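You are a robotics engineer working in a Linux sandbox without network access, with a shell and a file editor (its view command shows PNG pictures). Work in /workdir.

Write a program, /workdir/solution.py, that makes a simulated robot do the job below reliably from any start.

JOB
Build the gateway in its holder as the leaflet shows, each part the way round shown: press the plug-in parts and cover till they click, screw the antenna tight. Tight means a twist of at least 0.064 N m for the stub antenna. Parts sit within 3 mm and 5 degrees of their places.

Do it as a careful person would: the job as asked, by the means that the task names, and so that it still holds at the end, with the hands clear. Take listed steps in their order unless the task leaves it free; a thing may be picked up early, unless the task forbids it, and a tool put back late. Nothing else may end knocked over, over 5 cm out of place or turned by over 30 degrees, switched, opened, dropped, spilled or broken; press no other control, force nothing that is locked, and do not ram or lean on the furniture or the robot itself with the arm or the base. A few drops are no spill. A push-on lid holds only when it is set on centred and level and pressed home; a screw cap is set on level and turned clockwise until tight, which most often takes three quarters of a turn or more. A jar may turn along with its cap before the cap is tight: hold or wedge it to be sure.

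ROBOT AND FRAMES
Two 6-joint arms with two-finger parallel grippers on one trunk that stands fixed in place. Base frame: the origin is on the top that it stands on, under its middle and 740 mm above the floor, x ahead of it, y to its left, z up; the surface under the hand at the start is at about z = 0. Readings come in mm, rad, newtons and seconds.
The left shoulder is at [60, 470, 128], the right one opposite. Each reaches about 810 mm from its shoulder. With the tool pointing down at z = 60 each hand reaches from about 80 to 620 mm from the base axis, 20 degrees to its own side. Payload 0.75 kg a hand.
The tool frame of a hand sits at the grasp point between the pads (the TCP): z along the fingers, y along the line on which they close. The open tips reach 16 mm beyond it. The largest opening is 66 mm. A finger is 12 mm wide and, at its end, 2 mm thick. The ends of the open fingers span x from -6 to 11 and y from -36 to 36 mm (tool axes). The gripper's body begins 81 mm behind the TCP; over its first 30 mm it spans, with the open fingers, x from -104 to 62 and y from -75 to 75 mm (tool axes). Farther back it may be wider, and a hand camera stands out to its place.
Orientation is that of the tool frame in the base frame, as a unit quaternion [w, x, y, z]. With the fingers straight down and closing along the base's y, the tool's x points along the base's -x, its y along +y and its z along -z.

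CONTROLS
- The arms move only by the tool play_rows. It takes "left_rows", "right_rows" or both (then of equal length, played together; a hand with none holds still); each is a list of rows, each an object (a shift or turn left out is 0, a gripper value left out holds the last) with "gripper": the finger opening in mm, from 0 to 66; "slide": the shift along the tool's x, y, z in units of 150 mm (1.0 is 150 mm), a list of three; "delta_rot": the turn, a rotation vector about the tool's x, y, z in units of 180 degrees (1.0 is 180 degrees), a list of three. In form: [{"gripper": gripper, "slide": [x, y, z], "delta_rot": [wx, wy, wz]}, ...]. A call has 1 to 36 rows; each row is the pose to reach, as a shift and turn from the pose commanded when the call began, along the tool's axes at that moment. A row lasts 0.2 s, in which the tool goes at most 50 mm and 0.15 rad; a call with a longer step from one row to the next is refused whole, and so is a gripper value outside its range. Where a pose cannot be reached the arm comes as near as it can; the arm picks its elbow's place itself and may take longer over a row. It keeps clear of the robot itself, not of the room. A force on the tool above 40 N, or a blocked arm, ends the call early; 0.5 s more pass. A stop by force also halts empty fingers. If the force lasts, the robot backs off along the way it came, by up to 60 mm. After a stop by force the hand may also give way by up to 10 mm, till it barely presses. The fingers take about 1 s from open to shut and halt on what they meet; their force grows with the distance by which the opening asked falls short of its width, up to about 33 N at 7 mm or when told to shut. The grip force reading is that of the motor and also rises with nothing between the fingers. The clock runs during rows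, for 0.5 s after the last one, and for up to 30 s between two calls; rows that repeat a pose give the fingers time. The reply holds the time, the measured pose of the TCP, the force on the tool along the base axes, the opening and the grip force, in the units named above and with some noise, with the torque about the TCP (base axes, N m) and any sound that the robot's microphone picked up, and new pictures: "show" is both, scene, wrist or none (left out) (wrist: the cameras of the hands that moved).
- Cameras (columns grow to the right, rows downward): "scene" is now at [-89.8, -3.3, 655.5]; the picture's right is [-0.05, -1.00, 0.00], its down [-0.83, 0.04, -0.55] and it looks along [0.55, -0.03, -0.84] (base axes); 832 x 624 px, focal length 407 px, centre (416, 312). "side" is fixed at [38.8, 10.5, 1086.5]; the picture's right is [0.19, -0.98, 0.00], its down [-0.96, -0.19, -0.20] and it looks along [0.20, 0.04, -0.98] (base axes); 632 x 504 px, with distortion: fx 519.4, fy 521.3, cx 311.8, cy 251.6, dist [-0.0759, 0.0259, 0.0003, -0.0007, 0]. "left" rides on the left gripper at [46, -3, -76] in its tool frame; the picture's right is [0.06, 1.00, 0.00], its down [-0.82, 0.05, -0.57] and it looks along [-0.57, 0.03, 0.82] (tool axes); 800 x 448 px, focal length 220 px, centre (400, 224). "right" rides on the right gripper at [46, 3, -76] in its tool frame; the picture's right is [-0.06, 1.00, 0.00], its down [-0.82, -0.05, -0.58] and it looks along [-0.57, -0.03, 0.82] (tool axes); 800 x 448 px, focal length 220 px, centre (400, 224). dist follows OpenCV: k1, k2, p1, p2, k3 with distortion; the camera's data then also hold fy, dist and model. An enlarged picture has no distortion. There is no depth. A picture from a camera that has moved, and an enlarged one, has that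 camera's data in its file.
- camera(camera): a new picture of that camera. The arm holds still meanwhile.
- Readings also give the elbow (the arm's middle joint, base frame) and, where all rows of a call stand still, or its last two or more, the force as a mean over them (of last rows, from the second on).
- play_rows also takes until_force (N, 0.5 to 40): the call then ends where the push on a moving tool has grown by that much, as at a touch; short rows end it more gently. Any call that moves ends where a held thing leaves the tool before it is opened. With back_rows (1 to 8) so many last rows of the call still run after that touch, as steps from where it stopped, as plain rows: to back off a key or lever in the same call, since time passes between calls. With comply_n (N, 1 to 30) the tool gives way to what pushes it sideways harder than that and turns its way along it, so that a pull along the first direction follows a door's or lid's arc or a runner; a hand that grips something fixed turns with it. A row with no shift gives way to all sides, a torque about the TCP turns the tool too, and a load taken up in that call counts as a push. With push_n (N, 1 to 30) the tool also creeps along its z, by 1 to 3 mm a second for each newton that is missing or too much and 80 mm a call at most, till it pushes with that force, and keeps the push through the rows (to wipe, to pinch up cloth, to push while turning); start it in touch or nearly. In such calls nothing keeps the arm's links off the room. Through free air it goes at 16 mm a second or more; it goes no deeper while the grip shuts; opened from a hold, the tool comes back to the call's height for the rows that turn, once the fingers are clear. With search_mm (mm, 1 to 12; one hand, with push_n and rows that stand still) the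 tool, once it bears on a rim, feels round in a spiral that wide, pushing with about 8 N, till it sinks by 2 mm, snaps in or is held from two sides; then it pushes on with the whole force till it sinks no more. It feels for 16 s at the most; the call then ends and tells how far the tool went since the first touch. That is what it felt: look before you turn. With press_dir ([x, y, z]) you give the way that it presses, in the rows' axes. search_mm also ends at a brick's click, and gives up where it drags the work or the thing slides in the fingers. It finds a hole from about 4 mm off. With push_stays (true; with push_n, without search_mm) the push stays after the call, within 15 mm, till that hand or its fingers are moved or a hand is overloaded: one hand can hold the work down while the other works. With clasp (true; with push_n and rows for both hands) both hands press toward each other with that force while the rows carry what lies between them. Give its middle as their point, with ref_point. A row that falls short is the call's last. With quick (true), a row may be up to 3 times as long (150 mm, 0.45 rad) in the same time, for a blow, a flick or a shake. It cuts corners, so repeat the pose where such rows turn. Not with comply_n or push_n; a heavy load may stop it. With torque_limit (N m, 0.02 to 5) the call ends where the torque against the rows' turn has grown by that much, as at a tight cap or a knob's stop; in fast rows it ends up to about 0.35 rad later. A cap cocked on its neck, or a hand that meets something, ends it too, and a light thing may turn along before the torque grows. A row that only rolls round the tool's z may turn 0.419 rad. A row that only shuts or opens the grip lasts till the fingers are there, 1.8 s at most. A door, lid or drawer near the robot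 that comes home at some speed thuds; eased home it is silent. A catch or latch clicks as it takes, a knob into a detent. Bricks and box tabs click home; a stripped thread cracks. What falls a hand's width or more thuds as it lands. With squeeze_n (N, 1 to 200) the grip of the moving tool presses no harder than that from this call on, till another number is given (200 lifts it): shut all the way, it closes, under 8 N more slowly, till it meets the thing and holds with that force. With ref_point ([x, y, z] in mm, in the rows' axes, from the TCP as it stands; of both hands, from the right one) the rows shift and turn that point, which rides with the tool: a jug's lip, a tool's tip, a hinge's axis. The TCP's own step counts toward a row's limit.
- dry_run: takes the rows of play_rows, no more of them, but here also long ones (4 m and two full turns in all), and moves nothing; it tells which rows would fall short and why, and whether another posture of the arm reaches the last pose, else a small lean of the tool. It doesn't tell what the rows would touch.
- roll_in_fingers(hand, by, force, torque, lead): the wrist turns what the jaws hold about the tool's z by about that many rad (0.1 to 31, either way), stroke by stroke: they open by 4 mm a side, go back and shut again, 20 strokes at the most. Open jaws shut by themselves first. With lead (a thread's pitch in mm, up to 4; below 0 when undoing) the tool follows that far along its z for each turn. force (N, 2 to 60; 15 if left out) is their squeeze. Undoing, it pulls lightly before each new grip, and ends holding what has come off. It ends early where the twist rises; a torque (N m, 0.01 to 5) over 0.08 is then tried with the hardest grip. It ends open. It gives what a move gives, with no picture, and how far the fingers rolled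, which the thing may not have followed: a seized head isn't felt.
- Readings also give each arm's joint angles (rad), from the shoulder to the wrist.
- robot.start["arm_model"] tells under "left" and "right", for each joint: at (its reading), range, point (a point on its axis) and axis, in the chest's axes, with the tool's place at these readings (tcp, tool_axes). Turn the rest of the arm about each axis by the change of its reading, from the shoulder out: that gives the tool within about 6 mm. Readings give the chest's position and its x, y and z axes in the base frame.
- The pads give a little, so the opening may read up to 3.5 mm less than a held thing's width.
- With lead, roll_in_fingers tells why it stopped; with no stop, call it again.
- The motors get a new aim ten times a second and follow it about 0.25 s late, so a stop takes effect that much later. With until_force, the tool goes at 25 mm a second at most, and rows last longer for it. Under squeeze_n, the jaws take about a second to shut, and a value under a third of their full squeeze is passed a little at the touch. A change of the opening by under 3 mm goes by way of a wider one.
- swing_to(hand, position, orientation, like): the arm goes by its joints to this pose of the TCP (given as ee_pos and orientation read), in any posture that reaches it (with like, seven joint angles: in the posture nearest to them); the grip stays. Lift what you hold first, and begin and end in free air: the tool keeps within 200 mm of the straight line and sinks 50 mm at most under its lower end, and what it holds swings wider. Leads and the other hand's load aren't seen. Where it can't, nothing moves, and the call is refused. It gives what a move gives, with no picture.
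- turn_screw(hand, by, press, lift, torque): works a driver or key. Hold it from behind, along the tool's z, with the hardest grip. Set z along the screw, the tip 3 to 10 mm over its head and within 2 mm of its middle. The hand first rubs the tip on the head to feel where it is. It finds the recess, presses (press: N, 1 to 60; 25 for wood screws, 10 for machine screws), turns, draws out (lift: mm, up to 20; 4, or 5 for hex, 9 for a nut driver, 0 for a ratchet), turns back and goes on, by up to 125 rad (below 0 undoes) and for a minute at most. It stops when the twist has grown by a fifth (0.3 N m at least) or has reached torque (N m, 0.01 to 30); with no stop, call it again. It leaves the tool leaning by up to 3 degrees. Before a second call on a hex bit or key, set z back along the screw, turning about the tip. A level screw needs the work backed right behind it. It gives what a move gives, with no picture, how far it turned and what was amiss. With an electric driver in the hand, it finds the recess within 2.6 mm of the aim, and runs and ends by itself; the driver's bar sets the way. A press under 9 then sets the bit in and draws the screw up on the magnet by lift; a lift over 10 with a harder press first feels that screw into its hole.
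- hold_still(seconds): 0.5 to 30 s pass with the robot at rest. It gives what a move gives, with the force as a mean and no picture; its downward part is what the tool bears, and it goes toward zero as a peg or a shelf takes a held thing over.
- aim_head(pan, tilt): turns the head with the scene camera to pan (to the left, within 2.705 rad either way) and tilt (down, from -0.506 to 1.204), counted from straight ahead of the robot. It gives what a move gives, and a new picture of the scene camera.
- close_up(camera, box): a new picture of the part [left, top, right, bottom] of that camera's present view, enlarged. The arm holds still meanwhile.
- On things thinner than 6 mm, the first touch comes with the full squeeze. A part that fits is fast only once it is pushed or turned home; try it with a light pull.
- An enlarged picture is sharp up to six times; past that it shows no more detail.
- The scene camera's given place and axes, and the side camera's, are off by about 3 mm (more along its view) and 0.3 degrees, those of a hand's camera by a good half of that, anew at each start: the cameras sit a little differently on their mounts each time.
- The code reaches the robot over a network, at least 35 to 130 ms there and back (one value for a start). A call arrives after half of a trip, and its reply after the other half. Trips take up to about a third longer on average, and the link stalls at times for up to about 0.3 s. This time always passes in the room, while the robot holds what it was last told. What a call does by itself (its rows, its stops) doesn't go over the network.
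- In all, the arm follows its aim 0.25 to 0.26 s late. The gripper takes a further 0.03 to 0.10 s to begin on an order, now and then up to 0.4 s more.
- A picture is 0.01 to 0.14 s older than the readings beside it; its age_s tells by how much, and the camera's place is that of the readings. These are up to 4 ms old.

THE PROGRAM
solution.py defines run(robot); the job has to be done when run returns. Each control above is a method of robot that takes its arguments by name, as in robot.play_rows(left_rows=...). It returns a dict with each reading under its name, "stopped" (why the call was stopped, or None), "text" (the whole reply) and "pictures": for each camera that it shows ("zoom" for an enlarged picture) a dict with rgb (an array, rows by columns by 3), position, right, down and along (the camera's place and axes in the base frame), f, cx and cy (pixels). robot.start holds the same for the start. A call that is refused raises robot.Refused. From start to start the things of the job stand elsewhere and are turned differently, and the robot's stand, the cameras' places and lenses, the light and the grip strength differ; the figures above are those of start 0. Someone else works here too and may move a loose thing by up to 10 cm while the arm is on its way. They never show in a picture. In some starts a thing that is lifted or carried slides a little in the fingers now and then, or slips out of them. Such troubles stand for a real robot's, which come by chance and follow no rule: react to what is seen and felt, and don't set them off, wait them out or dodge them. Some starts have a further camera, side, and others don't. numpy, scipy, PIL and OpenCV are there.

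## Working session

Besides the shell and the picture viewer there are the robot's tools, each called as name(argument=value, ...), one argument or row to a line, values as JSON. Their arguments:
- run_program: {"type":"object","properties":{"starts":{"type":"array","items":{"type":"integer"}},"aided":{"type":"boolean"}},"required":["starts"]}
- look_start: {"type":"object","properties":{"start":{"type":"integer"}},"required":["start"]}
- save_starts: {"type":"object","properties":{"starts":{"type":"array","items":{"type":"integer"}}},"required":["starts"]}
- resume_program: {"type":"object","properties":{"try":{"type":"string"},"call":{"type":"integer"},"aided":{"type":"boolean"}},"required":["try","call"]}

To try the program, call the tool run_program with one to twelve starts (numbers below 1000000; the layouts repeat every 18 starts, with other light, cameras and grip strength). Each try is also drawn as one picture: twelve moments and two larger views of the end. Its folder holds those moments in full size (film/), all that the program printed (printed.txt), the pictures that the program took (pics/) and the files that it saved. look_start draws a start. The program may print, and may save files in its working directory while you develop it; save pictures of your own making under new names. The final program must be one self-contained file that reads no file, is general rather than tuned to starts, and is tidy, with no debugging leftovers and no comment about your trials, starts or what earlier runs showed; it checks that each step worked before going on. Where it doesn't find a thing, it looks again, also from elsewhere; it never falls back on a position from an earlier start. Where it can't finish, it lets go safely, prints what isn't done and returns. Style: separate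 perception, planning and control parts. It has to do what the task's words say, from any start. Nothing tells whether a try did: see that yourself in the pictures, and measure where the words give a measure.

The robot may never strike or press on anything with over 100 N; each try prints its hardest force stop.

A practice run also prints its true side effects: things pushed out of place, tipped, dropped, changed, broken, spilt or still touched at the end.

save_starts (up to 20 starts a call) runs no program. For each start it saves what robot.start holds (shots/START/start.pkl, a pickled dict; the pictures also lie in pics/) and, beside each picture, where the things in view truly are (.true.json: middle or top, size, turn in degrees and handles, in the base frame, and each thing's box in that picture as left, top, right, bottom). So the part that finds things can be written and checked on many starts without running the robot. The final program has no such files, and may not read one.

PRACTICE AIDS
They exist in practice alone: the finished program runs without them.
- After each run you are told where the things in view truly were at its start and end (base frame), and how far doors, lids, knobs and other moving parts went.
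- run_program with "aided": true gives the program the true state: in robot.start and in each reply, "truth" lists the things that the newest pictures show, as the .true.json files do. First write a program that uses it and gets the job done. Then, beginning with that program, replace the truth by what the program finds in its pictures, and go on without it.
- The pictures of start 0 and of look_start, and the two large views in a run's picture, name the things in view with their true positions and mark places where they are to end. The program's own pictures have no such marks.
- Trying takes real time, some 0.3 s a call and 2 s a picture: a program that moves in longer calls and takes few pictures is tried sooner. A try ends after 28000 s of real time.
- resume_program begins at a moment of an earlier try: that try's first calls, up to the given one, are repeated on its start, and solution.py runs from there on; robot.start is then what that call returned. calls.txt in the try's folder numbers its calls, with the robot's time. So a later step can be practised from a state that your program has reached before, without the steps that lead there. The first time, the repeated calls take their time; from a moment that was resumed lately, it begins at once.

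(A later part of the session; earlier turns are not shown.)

View /workdir/view/a.png

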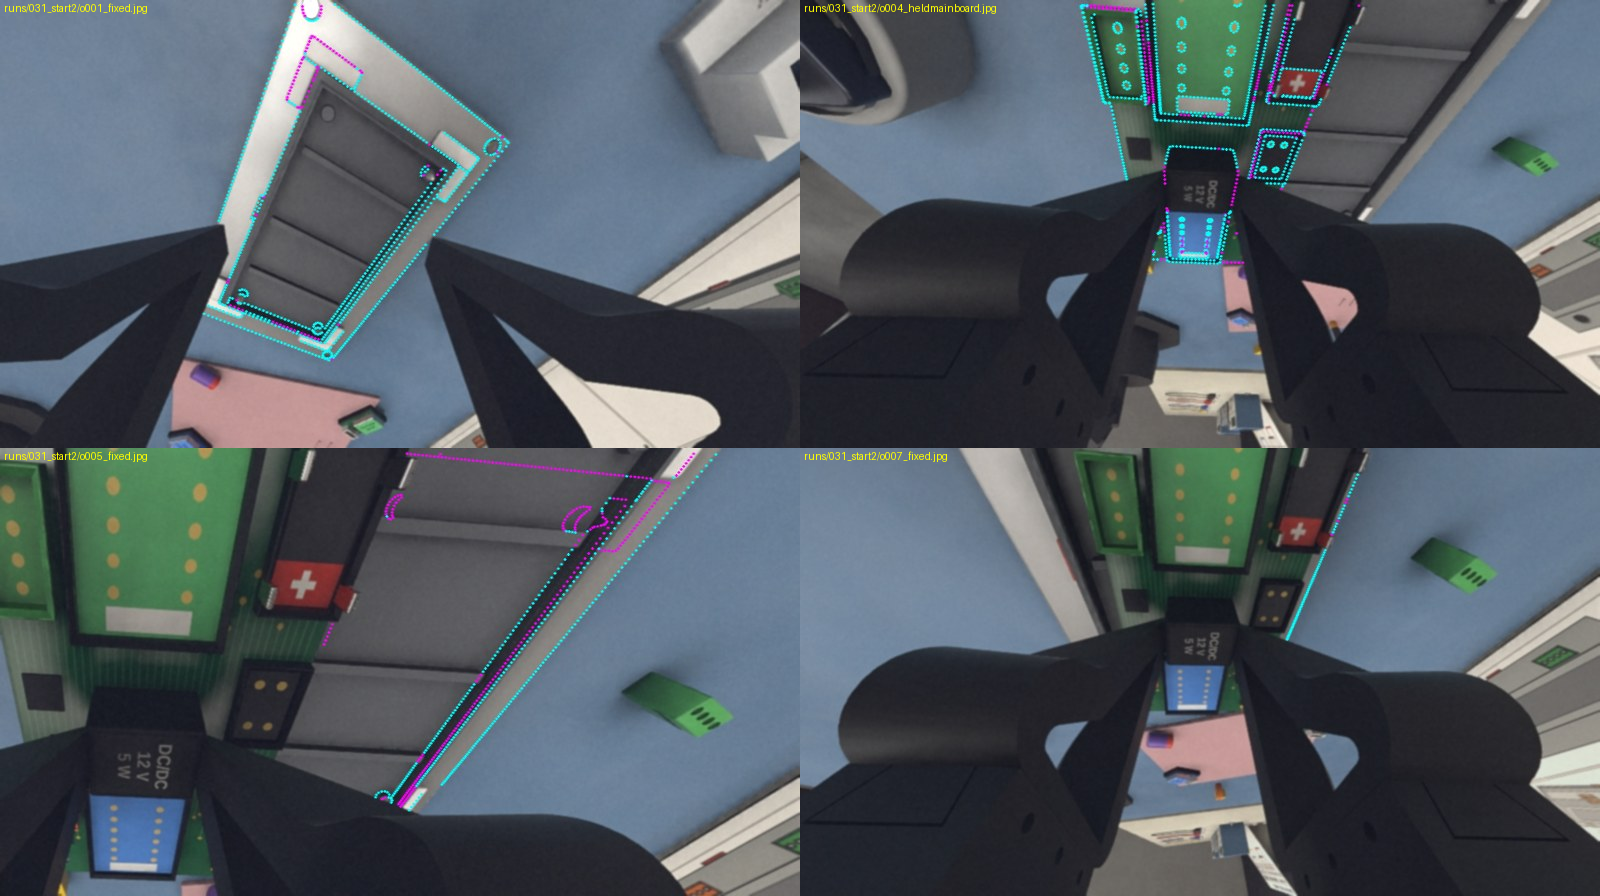

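```bash
cd /workdir; grep -v "stops so far" runs/031_start1/printed.txt | cut -c1-210 | head -230
```

```text
  9.4 SURVEY main bo [249 258 16] | input m [238 -197 11] | radio m [486 -157 7] | relay [245 -314 10] | relay [161 39 5] | backup  [500 -48 9] | cover [482 358 19] | signal  [462 -47 14] | power t [78 -206 14]
  9.4 STATE 18
  9.4 plan main board [249 258 0] left w28 open44 tilt0 seat cost 0.0 0.2s
 22.3  fixed o001 0.85 n347 [4.8 -4.8 0.1][2.1 -1.3 -1.3] doubt [0.25 0.36]
 25.5  lying o002 LOST
Setback with the main board: it is not where it was
 31.9 SURVEY main bo [172 320 16] | input m [238 -197 11] | radio m [486 -157 7] | relay [245 -314 10] | relay [161 39 5] | backup  [500 -48 9] | cover [482 358 19] | signal  [462 -47 14] | power t [78 -206 14]
 31.9 STATE 36
 31.9 plan main board [172 320 0] left w28 open44 tilt0 seat cost 0.0 0.1s
 43.4  lying o003 [-1.0 2.4 -9.1] turn 1 lean 0.5 low -9.9
 43.4 plan main board [171 322 -9] left w28 open44 tilt0 seat cost 0.1 0.1s
 47.2  settle x2 [0.0 0.1 -0.3][0.1 0.0 0.3]
 47.2  again o004 0.77 [-1.4 1.6 1.9][0.2 -0.2 0.1] 
 48.9  settle x1 [0.2 -0.1 0.6][-0.0 0.1 0.0]
 52.8  gripped off by [0.1 0.0 0.2] gap 27.0
 59.2  held o005 0.75 [0.8 -0.0 -1.2][-0.4 -0.1 0.1] gap 27.0 TRUE-est [-0.2 -2.2 0.8] yaw -90.0 tilt 1 foot 71.0
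 59.2  fixed o006 0.78 n205 [5.0 3.0 -5.3][-0.2 -0.3 -0.1] doubt [1.68 0.41]
 68.2  settle x4 [-0.8 -0.3 1.9][-0.1 -0.1 -0.4]
 68.2  held o007 0.76 [-0.1 -0.1 -0.1][0.5 -0.0 -0.0] gap 27.0 TRUE-est [4.7 3.5 -5.8] yaw -90.0 tilt 0 foot 24.0
 68.2  fixed o008 0.36 n37 [-1.1 -0.0 -0.4][-0.1 0.0 0.2] doubt [1.47 0.68]
 78.5  settle x7 [-0.9 -0.2 3.4][-0.3 -0.1 -0.1]
 86.2  rub [3.8 1.3 11.3][-0.3 -0.6 -0.1] F [5.5 -10.4 0.7] -
100.0  settle x7 [-0.7 -0.2 1.7][-0.2 -0.0 0.2]
100.0  held o009 0.74 [-0.0 0.2 -0.6][-0.8 -0.6 -0.6] gap 27.2 TRUE-est [3.6 4.3 -6.2] yaw -89.0 tilt 1 foot 22.0
100.0  fixed o010 0.39 n39 [-0.2 -0.6 0.0][0.0 -0.0 -0.0] doubt [1.80 0.69]
110.3  settle x7 [-0.0 -1.5 3.2][-0.6 -0.2 0.4]
118.0  rub [4.1 0.9 11.3][-0.3 -0.6 -0.2] F [6.8 -10.7 2.2] -
124.8  settle x2 [-0.9 -0.6 1.7][-0.1 -0.0 0.4]
124.8  held o011 0.75 [-0.0 0.1 -0.6][-0.6 -0.6 -0.4] gap 27.2 TRUE-est [3.9 3.8 -6.2] yaw -89.0 tilt 1 foot 23.0
124.8  fixed o012 0.50 n39 [0.4 -0.7 -0.1][-0.1 0.1 0.1] doubt [1.72 0.69]
135.1  settle x7 [0.0 -1.6 3.4][-0.5 -0.4 0.1]
142.8  rub [4.3 1.3 11.8][-0.3 -0.6 -0.1] F [5.6 -10.4 2.8] -
Setback with the main board: it does not go into its seat
155.8  held o013 0.74 [0.6 0.4 -0.8][-1.8 2.0 0.3] gap 27.4 TRUE-est [3.5 -1.7 3.9] yaw -49.0 tilt 3 foot 18.0
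160.8   text: stopped in row 4 (left hand): the force on the tool passed its limit at 40 N (the readings are from after the stop); the commanded pose is now the measured one
Setback while clearing the hands: the left arm was stopped: stopped in row 4 (left hand): the force on the tool passed its limit at 40 N (the readings are from after the stop); the commanded pose is now the mea
174.6 SURVEY main bo [175 325 16] | input m [238 -198 11] | radio m [486 -157 7] | relay [245 -314 10] | relay [161 39 5] | backup  [499 -48 9] | cover [482 358 19] | signal  [462 -47 14] | power t [78 -206 15]
174.6 STATE 135
174.6 plan main board [175 325 0] left w28 open44 tilt0 seat cost 0.0 0.1s
185.8  lying o014 [-2.4 0.2 -3.6] turn 0 lean 0.1 low -3.8
185.8 plan main board [173 325 -4] left w28 open44 tilt0 seat cost 0.1 0.1s
189.6  settle x2 [0.8 1.8 -1.2][0.4 0.1 -0.2]
189.6  again o015 0.78 [-0.3 0.3 1.1][0.1 -0.1 -0.1] 
192.7  settle x2 [0.7 0.1 -0.9][-0.2 -0.0 -0.1]
196.8  gripped off by [-0.7 0.0 -0.9] gap 27.0
203.0  held o016 0.76 [0.1 -0.1 -1.0][-0.2 -0.2 -0.4] gap 27.0 TRUE-est [3.2 -0.6 -4.4] yaw -89.0 tilt 0 foot 65.0
203.0  fixed o017 0.74 n202 [1.0 0.4 1.7][0.4 0.2 -0.1] doubt [2.94 0.44]
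209.2  settle x2 [-0.2 -0.7 0.8][0.1 -0.0 -0.2]
209.2  held o018 0.77 [-0.1 -0.0 -0.1][0.5 -0.1 0.0] gap 27.0 TRUE-est [5.2 3.8 -4.7] yaw -90.0 tilt 1 foot 23.0
209.2  fixed o019 0.51 n60 [-2.4 -0.5 1.6][-0.3 -0.1 -0.3] doubt [0.70 0.61]
212.6  settle x2 [-0.3 -0.1 -0.1][0.0 -0.0 0.3]
220.1  rub [1.9 -0.4 10.2][-0.3 -0.2 -0.1] F [6.3 -9.2 2.6] -
225.4  settle x1 [0.0 0.5 -1.1][-0.1 -0.0 -0.3]
225.4  held o020 0.75 [0.1 0.0 -0.1][-0.1 0.1 0.0] gap 27.0 TRUE-est [3.0 2.6 -3.0] yaw -90.0 tilt 0 foot 24.0
225.4  fixed o021 0.52 n53 [-0.2 -0.4 -0.6][-0.1 -0.1 0.1] doubt [0.88 0.52]
231.5  settle x4 [-0.1 -0.1 0.8][-0.1 0.1 -0.1]
239.0  rub [3.0 -0.4 10.8][-0.5 -0.3 -0.1] F [6.1 -9.5 2.5] -
244.3  settle x1 [0.9 0.1 -0.4][0.1 0.1 0.2]
244.3  held o022 0.75 [-0.0 0.0 -0.1][-0.0 -0.1 0.1] gap 27.0 TRUE-est [2.3 3.0 -3.6] yaw -90.0 tilt 0 foot 24.0
244.3  fixed o023 0.53 n55 [0.1 -0.8 -0.1][0.1 0.0 -0.0] doubt [0.94 0.59]
254.7  settle x7 [-1.7 -0.7 -1.5][-0.2 -0.0 -0.2]
261.8  rub [-1.8 -1.7 3.9][-0.3 -0.1 -0.2] F [3.1 -10.0 3.3] -
Setback with the main board: it does not go into its seat
273.5  held o024 0.75 [0.1 0.0 -0.0][-0.2 0.2 -0.1] gap 27.0 TRUE-est [2.6 -2.5 4.3] yaw -49.0 tilt 1 foot 29.0
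281.1  touch [1.4 1.1 -0.6][0.1 0.1 0.2] F [-2.7 4.7 25.9]
292.0 SURVEY main bo [177 325 16] | input m [238 -197 11] | radio m [486 -157 7] | relay [245 -314 10] | relay [161 39 5] | backup  [499 -48 9] | cover [482 358 19] | signal  [462 -47 14] | power t [78 -206 14]
292.0 STATE 217
292.0 plan main board [177 325 0] left w28 open44 tilt0 seat cost 0.0 0.1s
303.6  lying o025 [-1.9 0.7 -5.5] turn 0 lean 0.3 low -5.8
303.6 plan main board [175 325 -5] left w28 open44 tilt0 seat cost 0.1 0.2s
307.4  settle x2 [0.4 0.4 0.0][-0.1 0.0 -0.0]
307.4  again o026 0.77 [-0.6 0.5 1.4][0.2 -0.0 0.1] 
310.5  settle x2 [-0.6 0.2 -0.1][0.0 -0.1 0.2]
314.2  gripped off by [-0.3 0.0 -0.3] gap 27.0
Setback with the main board: it did not come along
316.1   text: stopped in row 1 (left hand): the held thing left the tool; the commanded pose is now the measured one
Setback while clearing the hands: the left arm was stopped: stopped in row 1 (left hand): the held thing left the tool; the commanded pose is now the measured one
325.0 SURVEY main bo [176 326 16] | input m [238 -197 11] | radio m [486 -157 7] | relay [245 -314 10] | relay [161 39 5] | backup  [500 -48 9] | cover [482 358 19] | signal  [462 -47 14] | power t [78 -206 15]
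325.0 STATE 245
325.0 plan main board [176 326 0] left w28 open44 tilt0 seat cost 0.0 0.1s
336.4  lying o027 [-1.7 0.7 -5.5] turn 0 lean 0.1 low -5.6
336.4 plan main board [174 327 -5] left w28 open44 tilt0 seat cost 0.1 0.1s
338.8  settle x1 [-0.2 0.1 -0.1][-0.0 0.1 0.3]
338.8  again o028 0.77 [-0.8 0.5 1.5][-0.2 -0.3 0.0] 
340.5  settle x1 [0.1 0.3 -0.5][0.1 0.1 -0.3]
344.4  gripped off by [-0.8 0.0 -0.8] gap 27.0
350.8  held o029 0.75 [0.4 -0.0 -1.2][-0.4 -0.4 0.1] gap 27.0 TRUE-est [1.6 -0.4 -2.2] yaw -90.0 tilt 0 foot 67.0
350.8  fixed o030 0.77 n208 [4.7 1.4 -1.7][0.2 0.3 0.2] doubt [2.96 0.44]
360.0  settle x4 [-0.8 -0.8 1.8][-0.2 0.2 0.0]
360.0  held o031 0.77 [0.1 -0.1 -0.2][0.5 0.5 -0.1] gap 27.0 TRUE-est [8.0 4.9 -5.2] yaw -90.0 tilt 1 foot 23.0
360.0  fixed o032 0.36 n36 [-2.5 -0.3 -1.2][-0.1 -0.0 0.2] doubt [1.72 0.69]
370.1  settle x7 [-4.0 -3.2 1.8][-0.2 -0.2 -0.8]
377.5  rub [-4.0 -3.7 7.5][-0.6 -0.5 -0.7] F [5.3 -13.5 2.3] -
382.6  settle x1 [-0.8 0.5 2.8][-0.2 -0.2 -0.1]
382.6  held o033 0.77 [-0.0 -0.1 -0.3][0.3 0.2 -0.2] gap 27.0 TRUE-est [4.9 4.7 -7.1] yaw -89.0 tilt 0 foot 23.0
382.6  fixed o034 0.48 n38 [0.1 -0.7 0.1][0.0 -0.0 -0.0] doubt [1.70 0.69]
392.8  settle x7 [-1.3 -1.3 4.0][-0.4 0.0 -0.0]
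400.5  rub [3.9 1.5 12.1][0.1 -0.5 -0.2] F [6.5 -9.1 1.7] -
411.6  settle x5 [0.9 1.1 -0.4][0.1 -0.1 0.4]
411.6  held o035 0.74 [0.3 0.5 -0.9][-2.1 1.1 -0.2] gap 27.3 TRUE-est [4.8 3.7 -6.0] yaw -89.0 tilt 3 foot 18.0
411.6  fixed o036 0.54 n73 [-3.1 -0.4 4.3][-0.0 -0.2 -0.2] doubt [0.94 0.53]
418.0  settle x4 [-0.3 0.4 -0.4][-0.1 0.1 -0.1]
425.6  rub [2.2 -0.1 9.7][-0.4 -0.5 0.1] F [5.9 -9.8 2.5] -
Setback with the main board: it does not go into its seat
438.1  held o037 0.75 [0.1 -0.1 0.2][0.2 0.1 0.1] gap 27.2 TRUE-est [2.2 -0.8 4.2] yaw -50.0 tilt 0 foot 26.0
444.4   text: stopped in row 4 (left hand): the force on the tool passed its limit at 40 N (the readings are from after the stop); the commanded pose is now the measured one
Setback while clearing the hands: the left arm was stopped: stopped in row 4 (left hand): the force on the tool passed its limit at 40 N (the readings are from after the stop); the commanded pose is now the mea
458.6 SURVEY main bo [174 329 16] | input m [238 -197 11] | radio m [486 -157 7] | relay [245 -314 10] | relay [161 39 5] | backup  [499 -48 9] | cover [482 358 19] | signal  [462 -47 14] | power t [78 -206 14]
458.6 STATE 338
458.6 plan main board [174 329 0] left w28 open44 tilt0 seat cost 0.0 0.1s
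470.3  lying o038 [-0.3 -0.9 -5.4] turn 0 lean 0.3 low -5.8
470.3 plan main board [174 328 -5] left w28 open44 tilt0 seat cost 0.1 0.1s
474.1  settle x2 [0.3 0.7 -0.5][0.2 0.1 0.3]
474.1  again o039 0.77 [-0.5 0.4 1.5][0.1 -0.0 -0.0] 
478.5  settle x3 [-0.3 0.5 0.2][0.2 0.0 -0.0]
482.4  gripped off by [-0.4 0.0 -0.9] gap 27.0
488.9  held o040 0.74 [0.6 -0.1 -1.1][-0.1 -0.3 0.0] gap 27.0 TRUE-est [1.3 1.0 -1.2] yaw -90.0 tilt 1 foot 67.0
488.9  fixed o041 0.73 n202 [6.1 -2.3 -4.3][0.8 0.1 0.5] doubt [3.12 0.45]
500.6  settle x6 [0.1 -0.5 1.3][-0.1 -0.2 -0.0]
500.6  held o042 0.75 [0.2 0.4 -0.9][-1.5 0.4 -0.4] gap 27.3 TRUE-est [7.6 3.5 -8.8] yaw -89.0 tilt 2 foot 19.0
500.6  fixed o043 0.80 n60 [2.1 0.5 -7.5][-0.9 0.0 -0.6] doubt [1.98 0.69]
511.0  settle x7 [-1.7 -3.7 8.6][-0.9 -0.4 -0.2]
519.1  rub [3.9 0.1 19.0][-0.6 -0.7 -0.2] F [6.1 -9.6 3.1] -
533.2  settle x7 [-1.2 -1.6 6.5][-0.7 -0.1 -0.0]
533.2  held o044 0.74 [0.7 0.4 -2.5][-2.8 2.0 -0.5] gap 27.7 TRUE-est [10.0 3.3 -14.2] yaw -89.0 tilt 3 foot 17.0
533.2  fixed o045 0.87 n66 [-1.3 0.0 0.9][0.0 0.1 -0.2] doubt [2.00 0.69]
543.6  settle x7 [1.6 -1.9 7.1][-0.8 -0.6 0.1]
551.5  rub [4.9 -2.3 18.3][-0.9 -0.9 -0.1] F [6.1 -9.2 4.1] -
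565.4  settle x7 [1.4 -1.8 7.0][-0.7 -0.5 -0.1]
565.4  held o046 0.74 [0.6 -0.4 -2.7][0.8 2.1 -0.0] gap 27.6 TRUE-est [9.6 4.5 -14.0] yaw -90.0 tilt 1 foot 21.0
565.4  fixed o047 0.90 n67 [-0.9 -0.0 1.3][0.0 0.1 -0.0] doubt [2.00 0.69]
576.3  settle x7 [1.4 -1.2 9.0][-0.7 -0.4 0.0]
584.4  rub [4.1 -0.8 19.5][-0.8 -0.9 -0.1] F [5.6 -9.1 4.0] -
Setback with the main board: it does not go into its seat
597.9  held o048 0.73 [0.2 -0.2 0.1][1.6 1.9 0.2] gap 27.2 TRUE-est [6.5 -1.0 2.7] yaw -51.0 tilt 3 foot 20.0
602.8   text: stopped in row 4 (left hand): the force on the tool passed its limit at 40 N (the readings are from after the stop); the commanded pose is now the measured one
Setback while clearing the hands: the left arm was stopped: stopped in row 4 (left hand): the force on the tool passed its limit at 40 N (the readings are from after the stop); the commanded pose is now the mea
616.7 SURVEY main bo [186 332 16] | input m [238 -197 11] | radio m [486 -157 7] | relay [245 -314 10] | relay [161 39 5] | backup  [499 -48 9] | cover [482 358 19] | signal  [462 -47 14] | power t [78 -206 14]
616.7 STATE 446
616.7 plan main board [186 332 0] left w28 open44 tilt0 seat cost 0.0 0.1s
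628.0  lying o049 [-4.3 0.3 -1.0] turn 0 lean 0.4 low -1.5
628.0 plan main board [181 332 -1] left w28 open44 tilt0 seat cost 0.1 0.1s
631.8  settle x2 [1.2 0.4 -1.2][0.0 -0.1 -0.2]
631.8  again o050 0.78 [-0.0 -0.1 0.9][-0.1 -0.1 0.0] 
634.9  settle x2 [-0.1 0.7 -0.9][0.1 0.0 -0.1]
638.6  gripped off by [-0.4 0.0 -1.1] gap 27.0
645.0  held o051 0.75 [-0.0 -0.0 -1.2][-0.4 -0.1 0.2] gap 27.0 TRUE-est [6.8 -0.0 -10.8] yaw -90.0 tilt 1 foot 58.0
645.0  fixed o052 0.70 n165 [0.5 2.8 2.4][-0.2 -1.1 -0.2] doubt [3.29 0.60]
658.1  settle x7 [-1.2 -2.4 6.1][-0.8 -0.4 -0.0]
658.1  held o053 0.76 [0.1 -0.1 -0.3][0.5 0.4 -0.1] gap 27.0 TRUE-est [8.2 5.8 -10.2] yaw -90.0 tilt 1 foot 23.0
658.1  fixed o054 0.85 n65 [0.8 0.1 -6.4][-0.2 0.0 0.3] doubt [2.00 0.69]
668.4  settle x7 [-0.8 -2.9 10.0][-1.0 -0.5 -0.2]
676.5  rub [2.6 0.4 19.8][-0.6 -0.8 -0.1] F [5.3 -9.8 3.7] -
690.8  settle x7 [-0.7 -1.8 8.1][-0.7 -0.3 -0.1]
690.8  held o055 0.73 [0.6 0.4 -1.4][-1.9 2.2 -0.4] gap 27.2 TRUE-est [8.5 5.5 -14.7] yaw -90.0 tilt 3 foot 17.0
690.8  fixed o056 0.85 n66 [-0.3 0.2 0.7][-0.3 0.0 0.1] doubt [2.00 0.69]
701.3  settle x7 [1.3 -1.1 8.0][-0.9 -0.4 0.1]
709.4  rub [3.2 -0.3 18.5][-0.8 -0.7 0.2] F [6.3 -8.6 3.6] -
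723.4  settle x7 [0.3 -0.8 5.3][-0.5 -0.1 0.2]
723.4  held o057 0.72 [0.5 0.2 -3.6][-1.9 2.3 0.1] gap 27.6 TRUE-est [8.7 6.5 -13.7] yaw -90.0 tilt 3 foot 17.0
723.4  fixed o058 0.92 n60 [-0.8 -0.1 1.5][0.1 0.0 -0.1] doubt [2.00 0.69]
733.9  settle x7 [2.3 -1.4 9.0][-1.0 -0.5 -0.0]
742.0  rub [3.9 0.0 19.3][-0.9 -0.9 0.0] F [6.2 -8.3 3.3] -
Setback with the main board: it does not go into its seat
754.7  held o059 0.72 [0.3 -0.2 -0.3][1.4 2.4 -0.1] gap 27.2 TRUE-est [4.0 4.4 -1.5] yaw -51.0 tilt 2 foot 20.0
759.7   text: stopped in row 4 (left hand): the force on the tool passed its limit at 40 N (the readings are from after the stop); the commanded pose is now the measured one
Setback while clearing the hands: the left arm was stopped: stopped in row 4 (left hand): the force on the tool passed its limit at 40 N (the readings are from after the stop); the commanded pose is now the mea
773.9 SURVEY main bo [191 342 16] | input m [238 -197 11] | radio m [486 -157 7] | relay [245 -314 10] | relay [161 39 5] | backup  [499 -48 9] | cover [482 358 19] | signal  [462 -47 14] | power t [78 -205 15]
773.9 STATE 554
773.9 plan main board [191 342 0] left w28 open44 tilt0 seat cost 0.1 0.2s
785.7  lying o060 [-3.7 -4.4 4.0] turn 1 lean 0.6 low 3.0
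785.7 plan main board [187 337 4] left w28 open44 tilt0 seat cost 0.1 0.2s
791.0  settle x3 [1.2 1.7 -1.8][0.2 -0.0 -0.3]
791.0  again o061 0.77 [0.9 -0.8 0.8][-0.0 -0.2 0.1] 
795.5  settle x3 [-0.1 0.0 -0.0][0.1 -0.3 -0.5]
799.6  gripped off by [-0.7 0.0 -0.6] gap 27.0
806.0  held o062 0.76 [-0.4 0.0 0.1][-0.5 -0.2 -0.1] gap 27.0 TRUE-est [7.2 2.9 -13.2] yaw -90.0 tilt 0 foot 55.0
806.0  fixed o063 0.72 n187 [-0.0 -3.3 7.1][1.1 0.5 0.6] doubt [2.94 0.42]
819.1  settle x7 [0.1 -0.2 1.6][0.1 -0.1 -0.3]
819.1  held o064 0.74 [0.1 0.3 -0.7][-0.9 0.4 -0.2] gap 27.2 TRUE-est [7.7 4.2 -7.7] yaw -89.0 tilt 2 foot 19.0
819.1  fixed o065 0.37 n37 [-2.2 0.0 -0.7][-0.1 0.0 0.4] doubt [2.00 0.62]
829.6  settle x7 [-0.4 0.0 2.2][0.1 0.1 0.2]
837.4  rub [2.8 -0.4 12.1][-0.7 -0.6 -0.3] F [6.1 -9.5 3.7] -
844.0  settle x2 [0.2 -0.4 1.3][-0.2 -0.2 0.0]
844.0  held o066 0.76 [0.3 0.3 -1.2][-1.2 0.7 -0.5] gap 27.4 TRUE-est [5.6 3.3 -8.8] yaw -88.0 tilt 2 foot 19.0
844.0  fixed o067 0.36 n36 [-0.5 0.3 0.3][0.1 -0.1 -0.0] doubt [1.69 0.69]
854.5  settle x7 [0.4 -0.3 2.1][-0.1 -0.2 0.1]
862.2  rub [1.8 -0.5 12.2][-0.6 -0.7 -0.4] F [5.1 -10.5 2.5] -
869.0  settle x2 [0.7 0.9 1.2][0.1 -0.2 0.1]
869.0  held o068 0.74 [0.3 0.2 -1.2][-1.0 0.4 -0.3] gap 27.6 TRUE-est [5.2 3.9 -8.8] yaw -89.0 tilt 2 foot 19.0
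869.0  fixed o069 0.47 n35 [-0.2 0.0 0.0][-0.0 -0.1 0.1] doubt [2.00 0.70]
879.5  settle x7 [0.7 -0.3 2.0][0.0 -0.1 0.3]
887.2  rub [2.0 -1.4 12.1][-0.9 -0.7 -0.1] F [5.0 -9.5 4.1] -
Setback with the main board: it does not go into its seat
899.3  held o070 0.73 [0.2 0.1 -1.3][-1.1 0.3 -0.0] gap 27.8 TRUE-est [4.6 0.6 3.7] yaw -51.0 tilt 2 foot 30.0
908.5   text: stopped in row 4 (left hand): the force on the tool passed its limit at 40 N (the readings are from after the stop); the commanded pose is now the measured one
Setback while clearing the hands: the left arm was stopped: stopped in row 4 (left hand): the force on the tool passed its limit at 40 N (the readings are from after the stop); the commanded pose is now the mea
916.7  held o071 0.75 [0.3 -0.2 -2.6][-0.3 -1.1 0.1] gap 27.8 TRUE-est [4.8 0.9 2.3] yaw -51.0 tilt 1 foot 32.0
925.8   text: stopped in row 3 (left hand): the force on the tool passed its limit at 43 N (the readings are from after the stop); the commanded pose is now the measured one
Setback while clearing the hands: the left arm was stopped: stopped in row 3 (left hand): the force on the tool passed its limit at 43 N (the readings are from after the stop); the commanded pose is now the mea
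939.0 SURVEY main bo [196 344 16] | input m [238 -197 11] | radio m [486 -157 7] | relay [245 -314 10] | relay [161 39 5] | backup  [499 -48 9] | cover [482 358 19] | signal  [462 -47 14] | power t [78 -206 15]
939.0 STATE 669
939.0 plan main board [196 344 0] left w28 open44 tilt0 seat cost 0.0 0.1s
950.2  lying o072 [-4.4 -2.5 -3.8] turn 1 lean 0.8 low -5.0
950.2 plan main board [192 341 -4] left w28 open44 tilt0 seat cost 0.2 0.2s
954.2  settle x2 [-1.6 0.5 -0.9][0.0 0.1 -0.4]
954.2  again o073 0.77 [0.3 0.7 1.6][0.2 -0.0 0.1] 
957.3  settle x2 [0.4 0.8 -0.7][-0.1 0.0 -0.1]
961.2  gripped off by [-0.8 0.0 -1.4] gap 27.0
967.7  held o074 0.74 [0.5 -0.0 -1.1][-0.4 -0.3 0.1] gap 27.0 TRUE-est [4.8 0.8 -6.5] yaw -89.0 tilt 1 foot 61.0
967.7  fixed o075 0.75 n206 [-0.5 -0.7 4.7][-0.2 0.5 -0.8] doubt [2.62 0.40]
980.9  settle x7 [-1.8 -2.3 2.8][-0.3 0.1 0.3]
980.9  held o076 0.76 [-0.4 -0.1 4.0][0.2 -0.5 -0.5] gap 27.0 TRUE-est [5.0 3.9 -3.5] yaw -89.0 tilt 1 foot 22.0
980.9  fixed o077 0.52 n55 [-2.0 -0.7 -0.1][-0.1 -0.3 -0.0] doubt [0.97 0.54]
991.1  settle x7 [-0.7 -0.6 0.5][0.1 -0.1 0.2]
998.6  rub [3.5 0.4 10.2][-0.3 -0.3 -0.0] F [6.1 -9.6 2.3] -
1005.2  settle x2 [0.3 0.5 -0.6][-0.1 -0.2 -0.2]
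1005.2  held o078 0.76 [-0.0 -0.0 -0.2][0.3 -0.1 0.1] gap 27.0 TRUE-est [2.6 2.7 -3.6] yaw -90.0 tilt 0 foot 24.0
1005.2  fixed o079 0.52 n59 [-0.1 -0.4 -0.2][-0.1 -0.1 -0.0] doubt [0.85 0.47]
1008.8  settle x2 [0.4 -0.4 0.9][-0.1 0.1 0.2]
1016.3  rub [2.8 -0.7 11.0][-0.4 -0.3 0.1] F [6.3 -9.9 1.9] -
1021.3  settle x1 [0.6 -0.1 -0.0][-0.0 -0.1 -0.1]
1021.3  held o080 0.77 [-0.0 -0.0 -0.1][0.1 -0.1 0.1] gap 27.0 TRUE-est [2.4 2.3 -4.0] yaw -90.0 tilt 0 foot 24.0
1021.3  fixed o081 0.50 n54 [0.1 -0.4 -0.1][0.1 -0.0 0.0] doubt [0.87 0.55]
1028.8  settle x5 [-0.5 0.1 0.8][0.1 -0.0 0.0]
1036.3  rub [3.0 0.3 10.9][-0.4 -0.3 0.1] F [6.5 -10.3 2.5] -
Setback with the main board: it does not go into its seat
1048.3  held o082 0.76 [0.1 0.1 0.0][-0.3 -0.0 -0.0] gap 27.0 TRUE-est [4.5 -1.3 4.0] yaw -51.0 tilt 0 foot 29.0
1050.5   text: stopped in row 1 (left hand): the held thing left the tool; the commanded pose is now the measured one
Setback while clearing the hands: the left arm was stopped: stopped in row 1 (left hand): the held thing left the tool; the commanded pose is now the measured one
```

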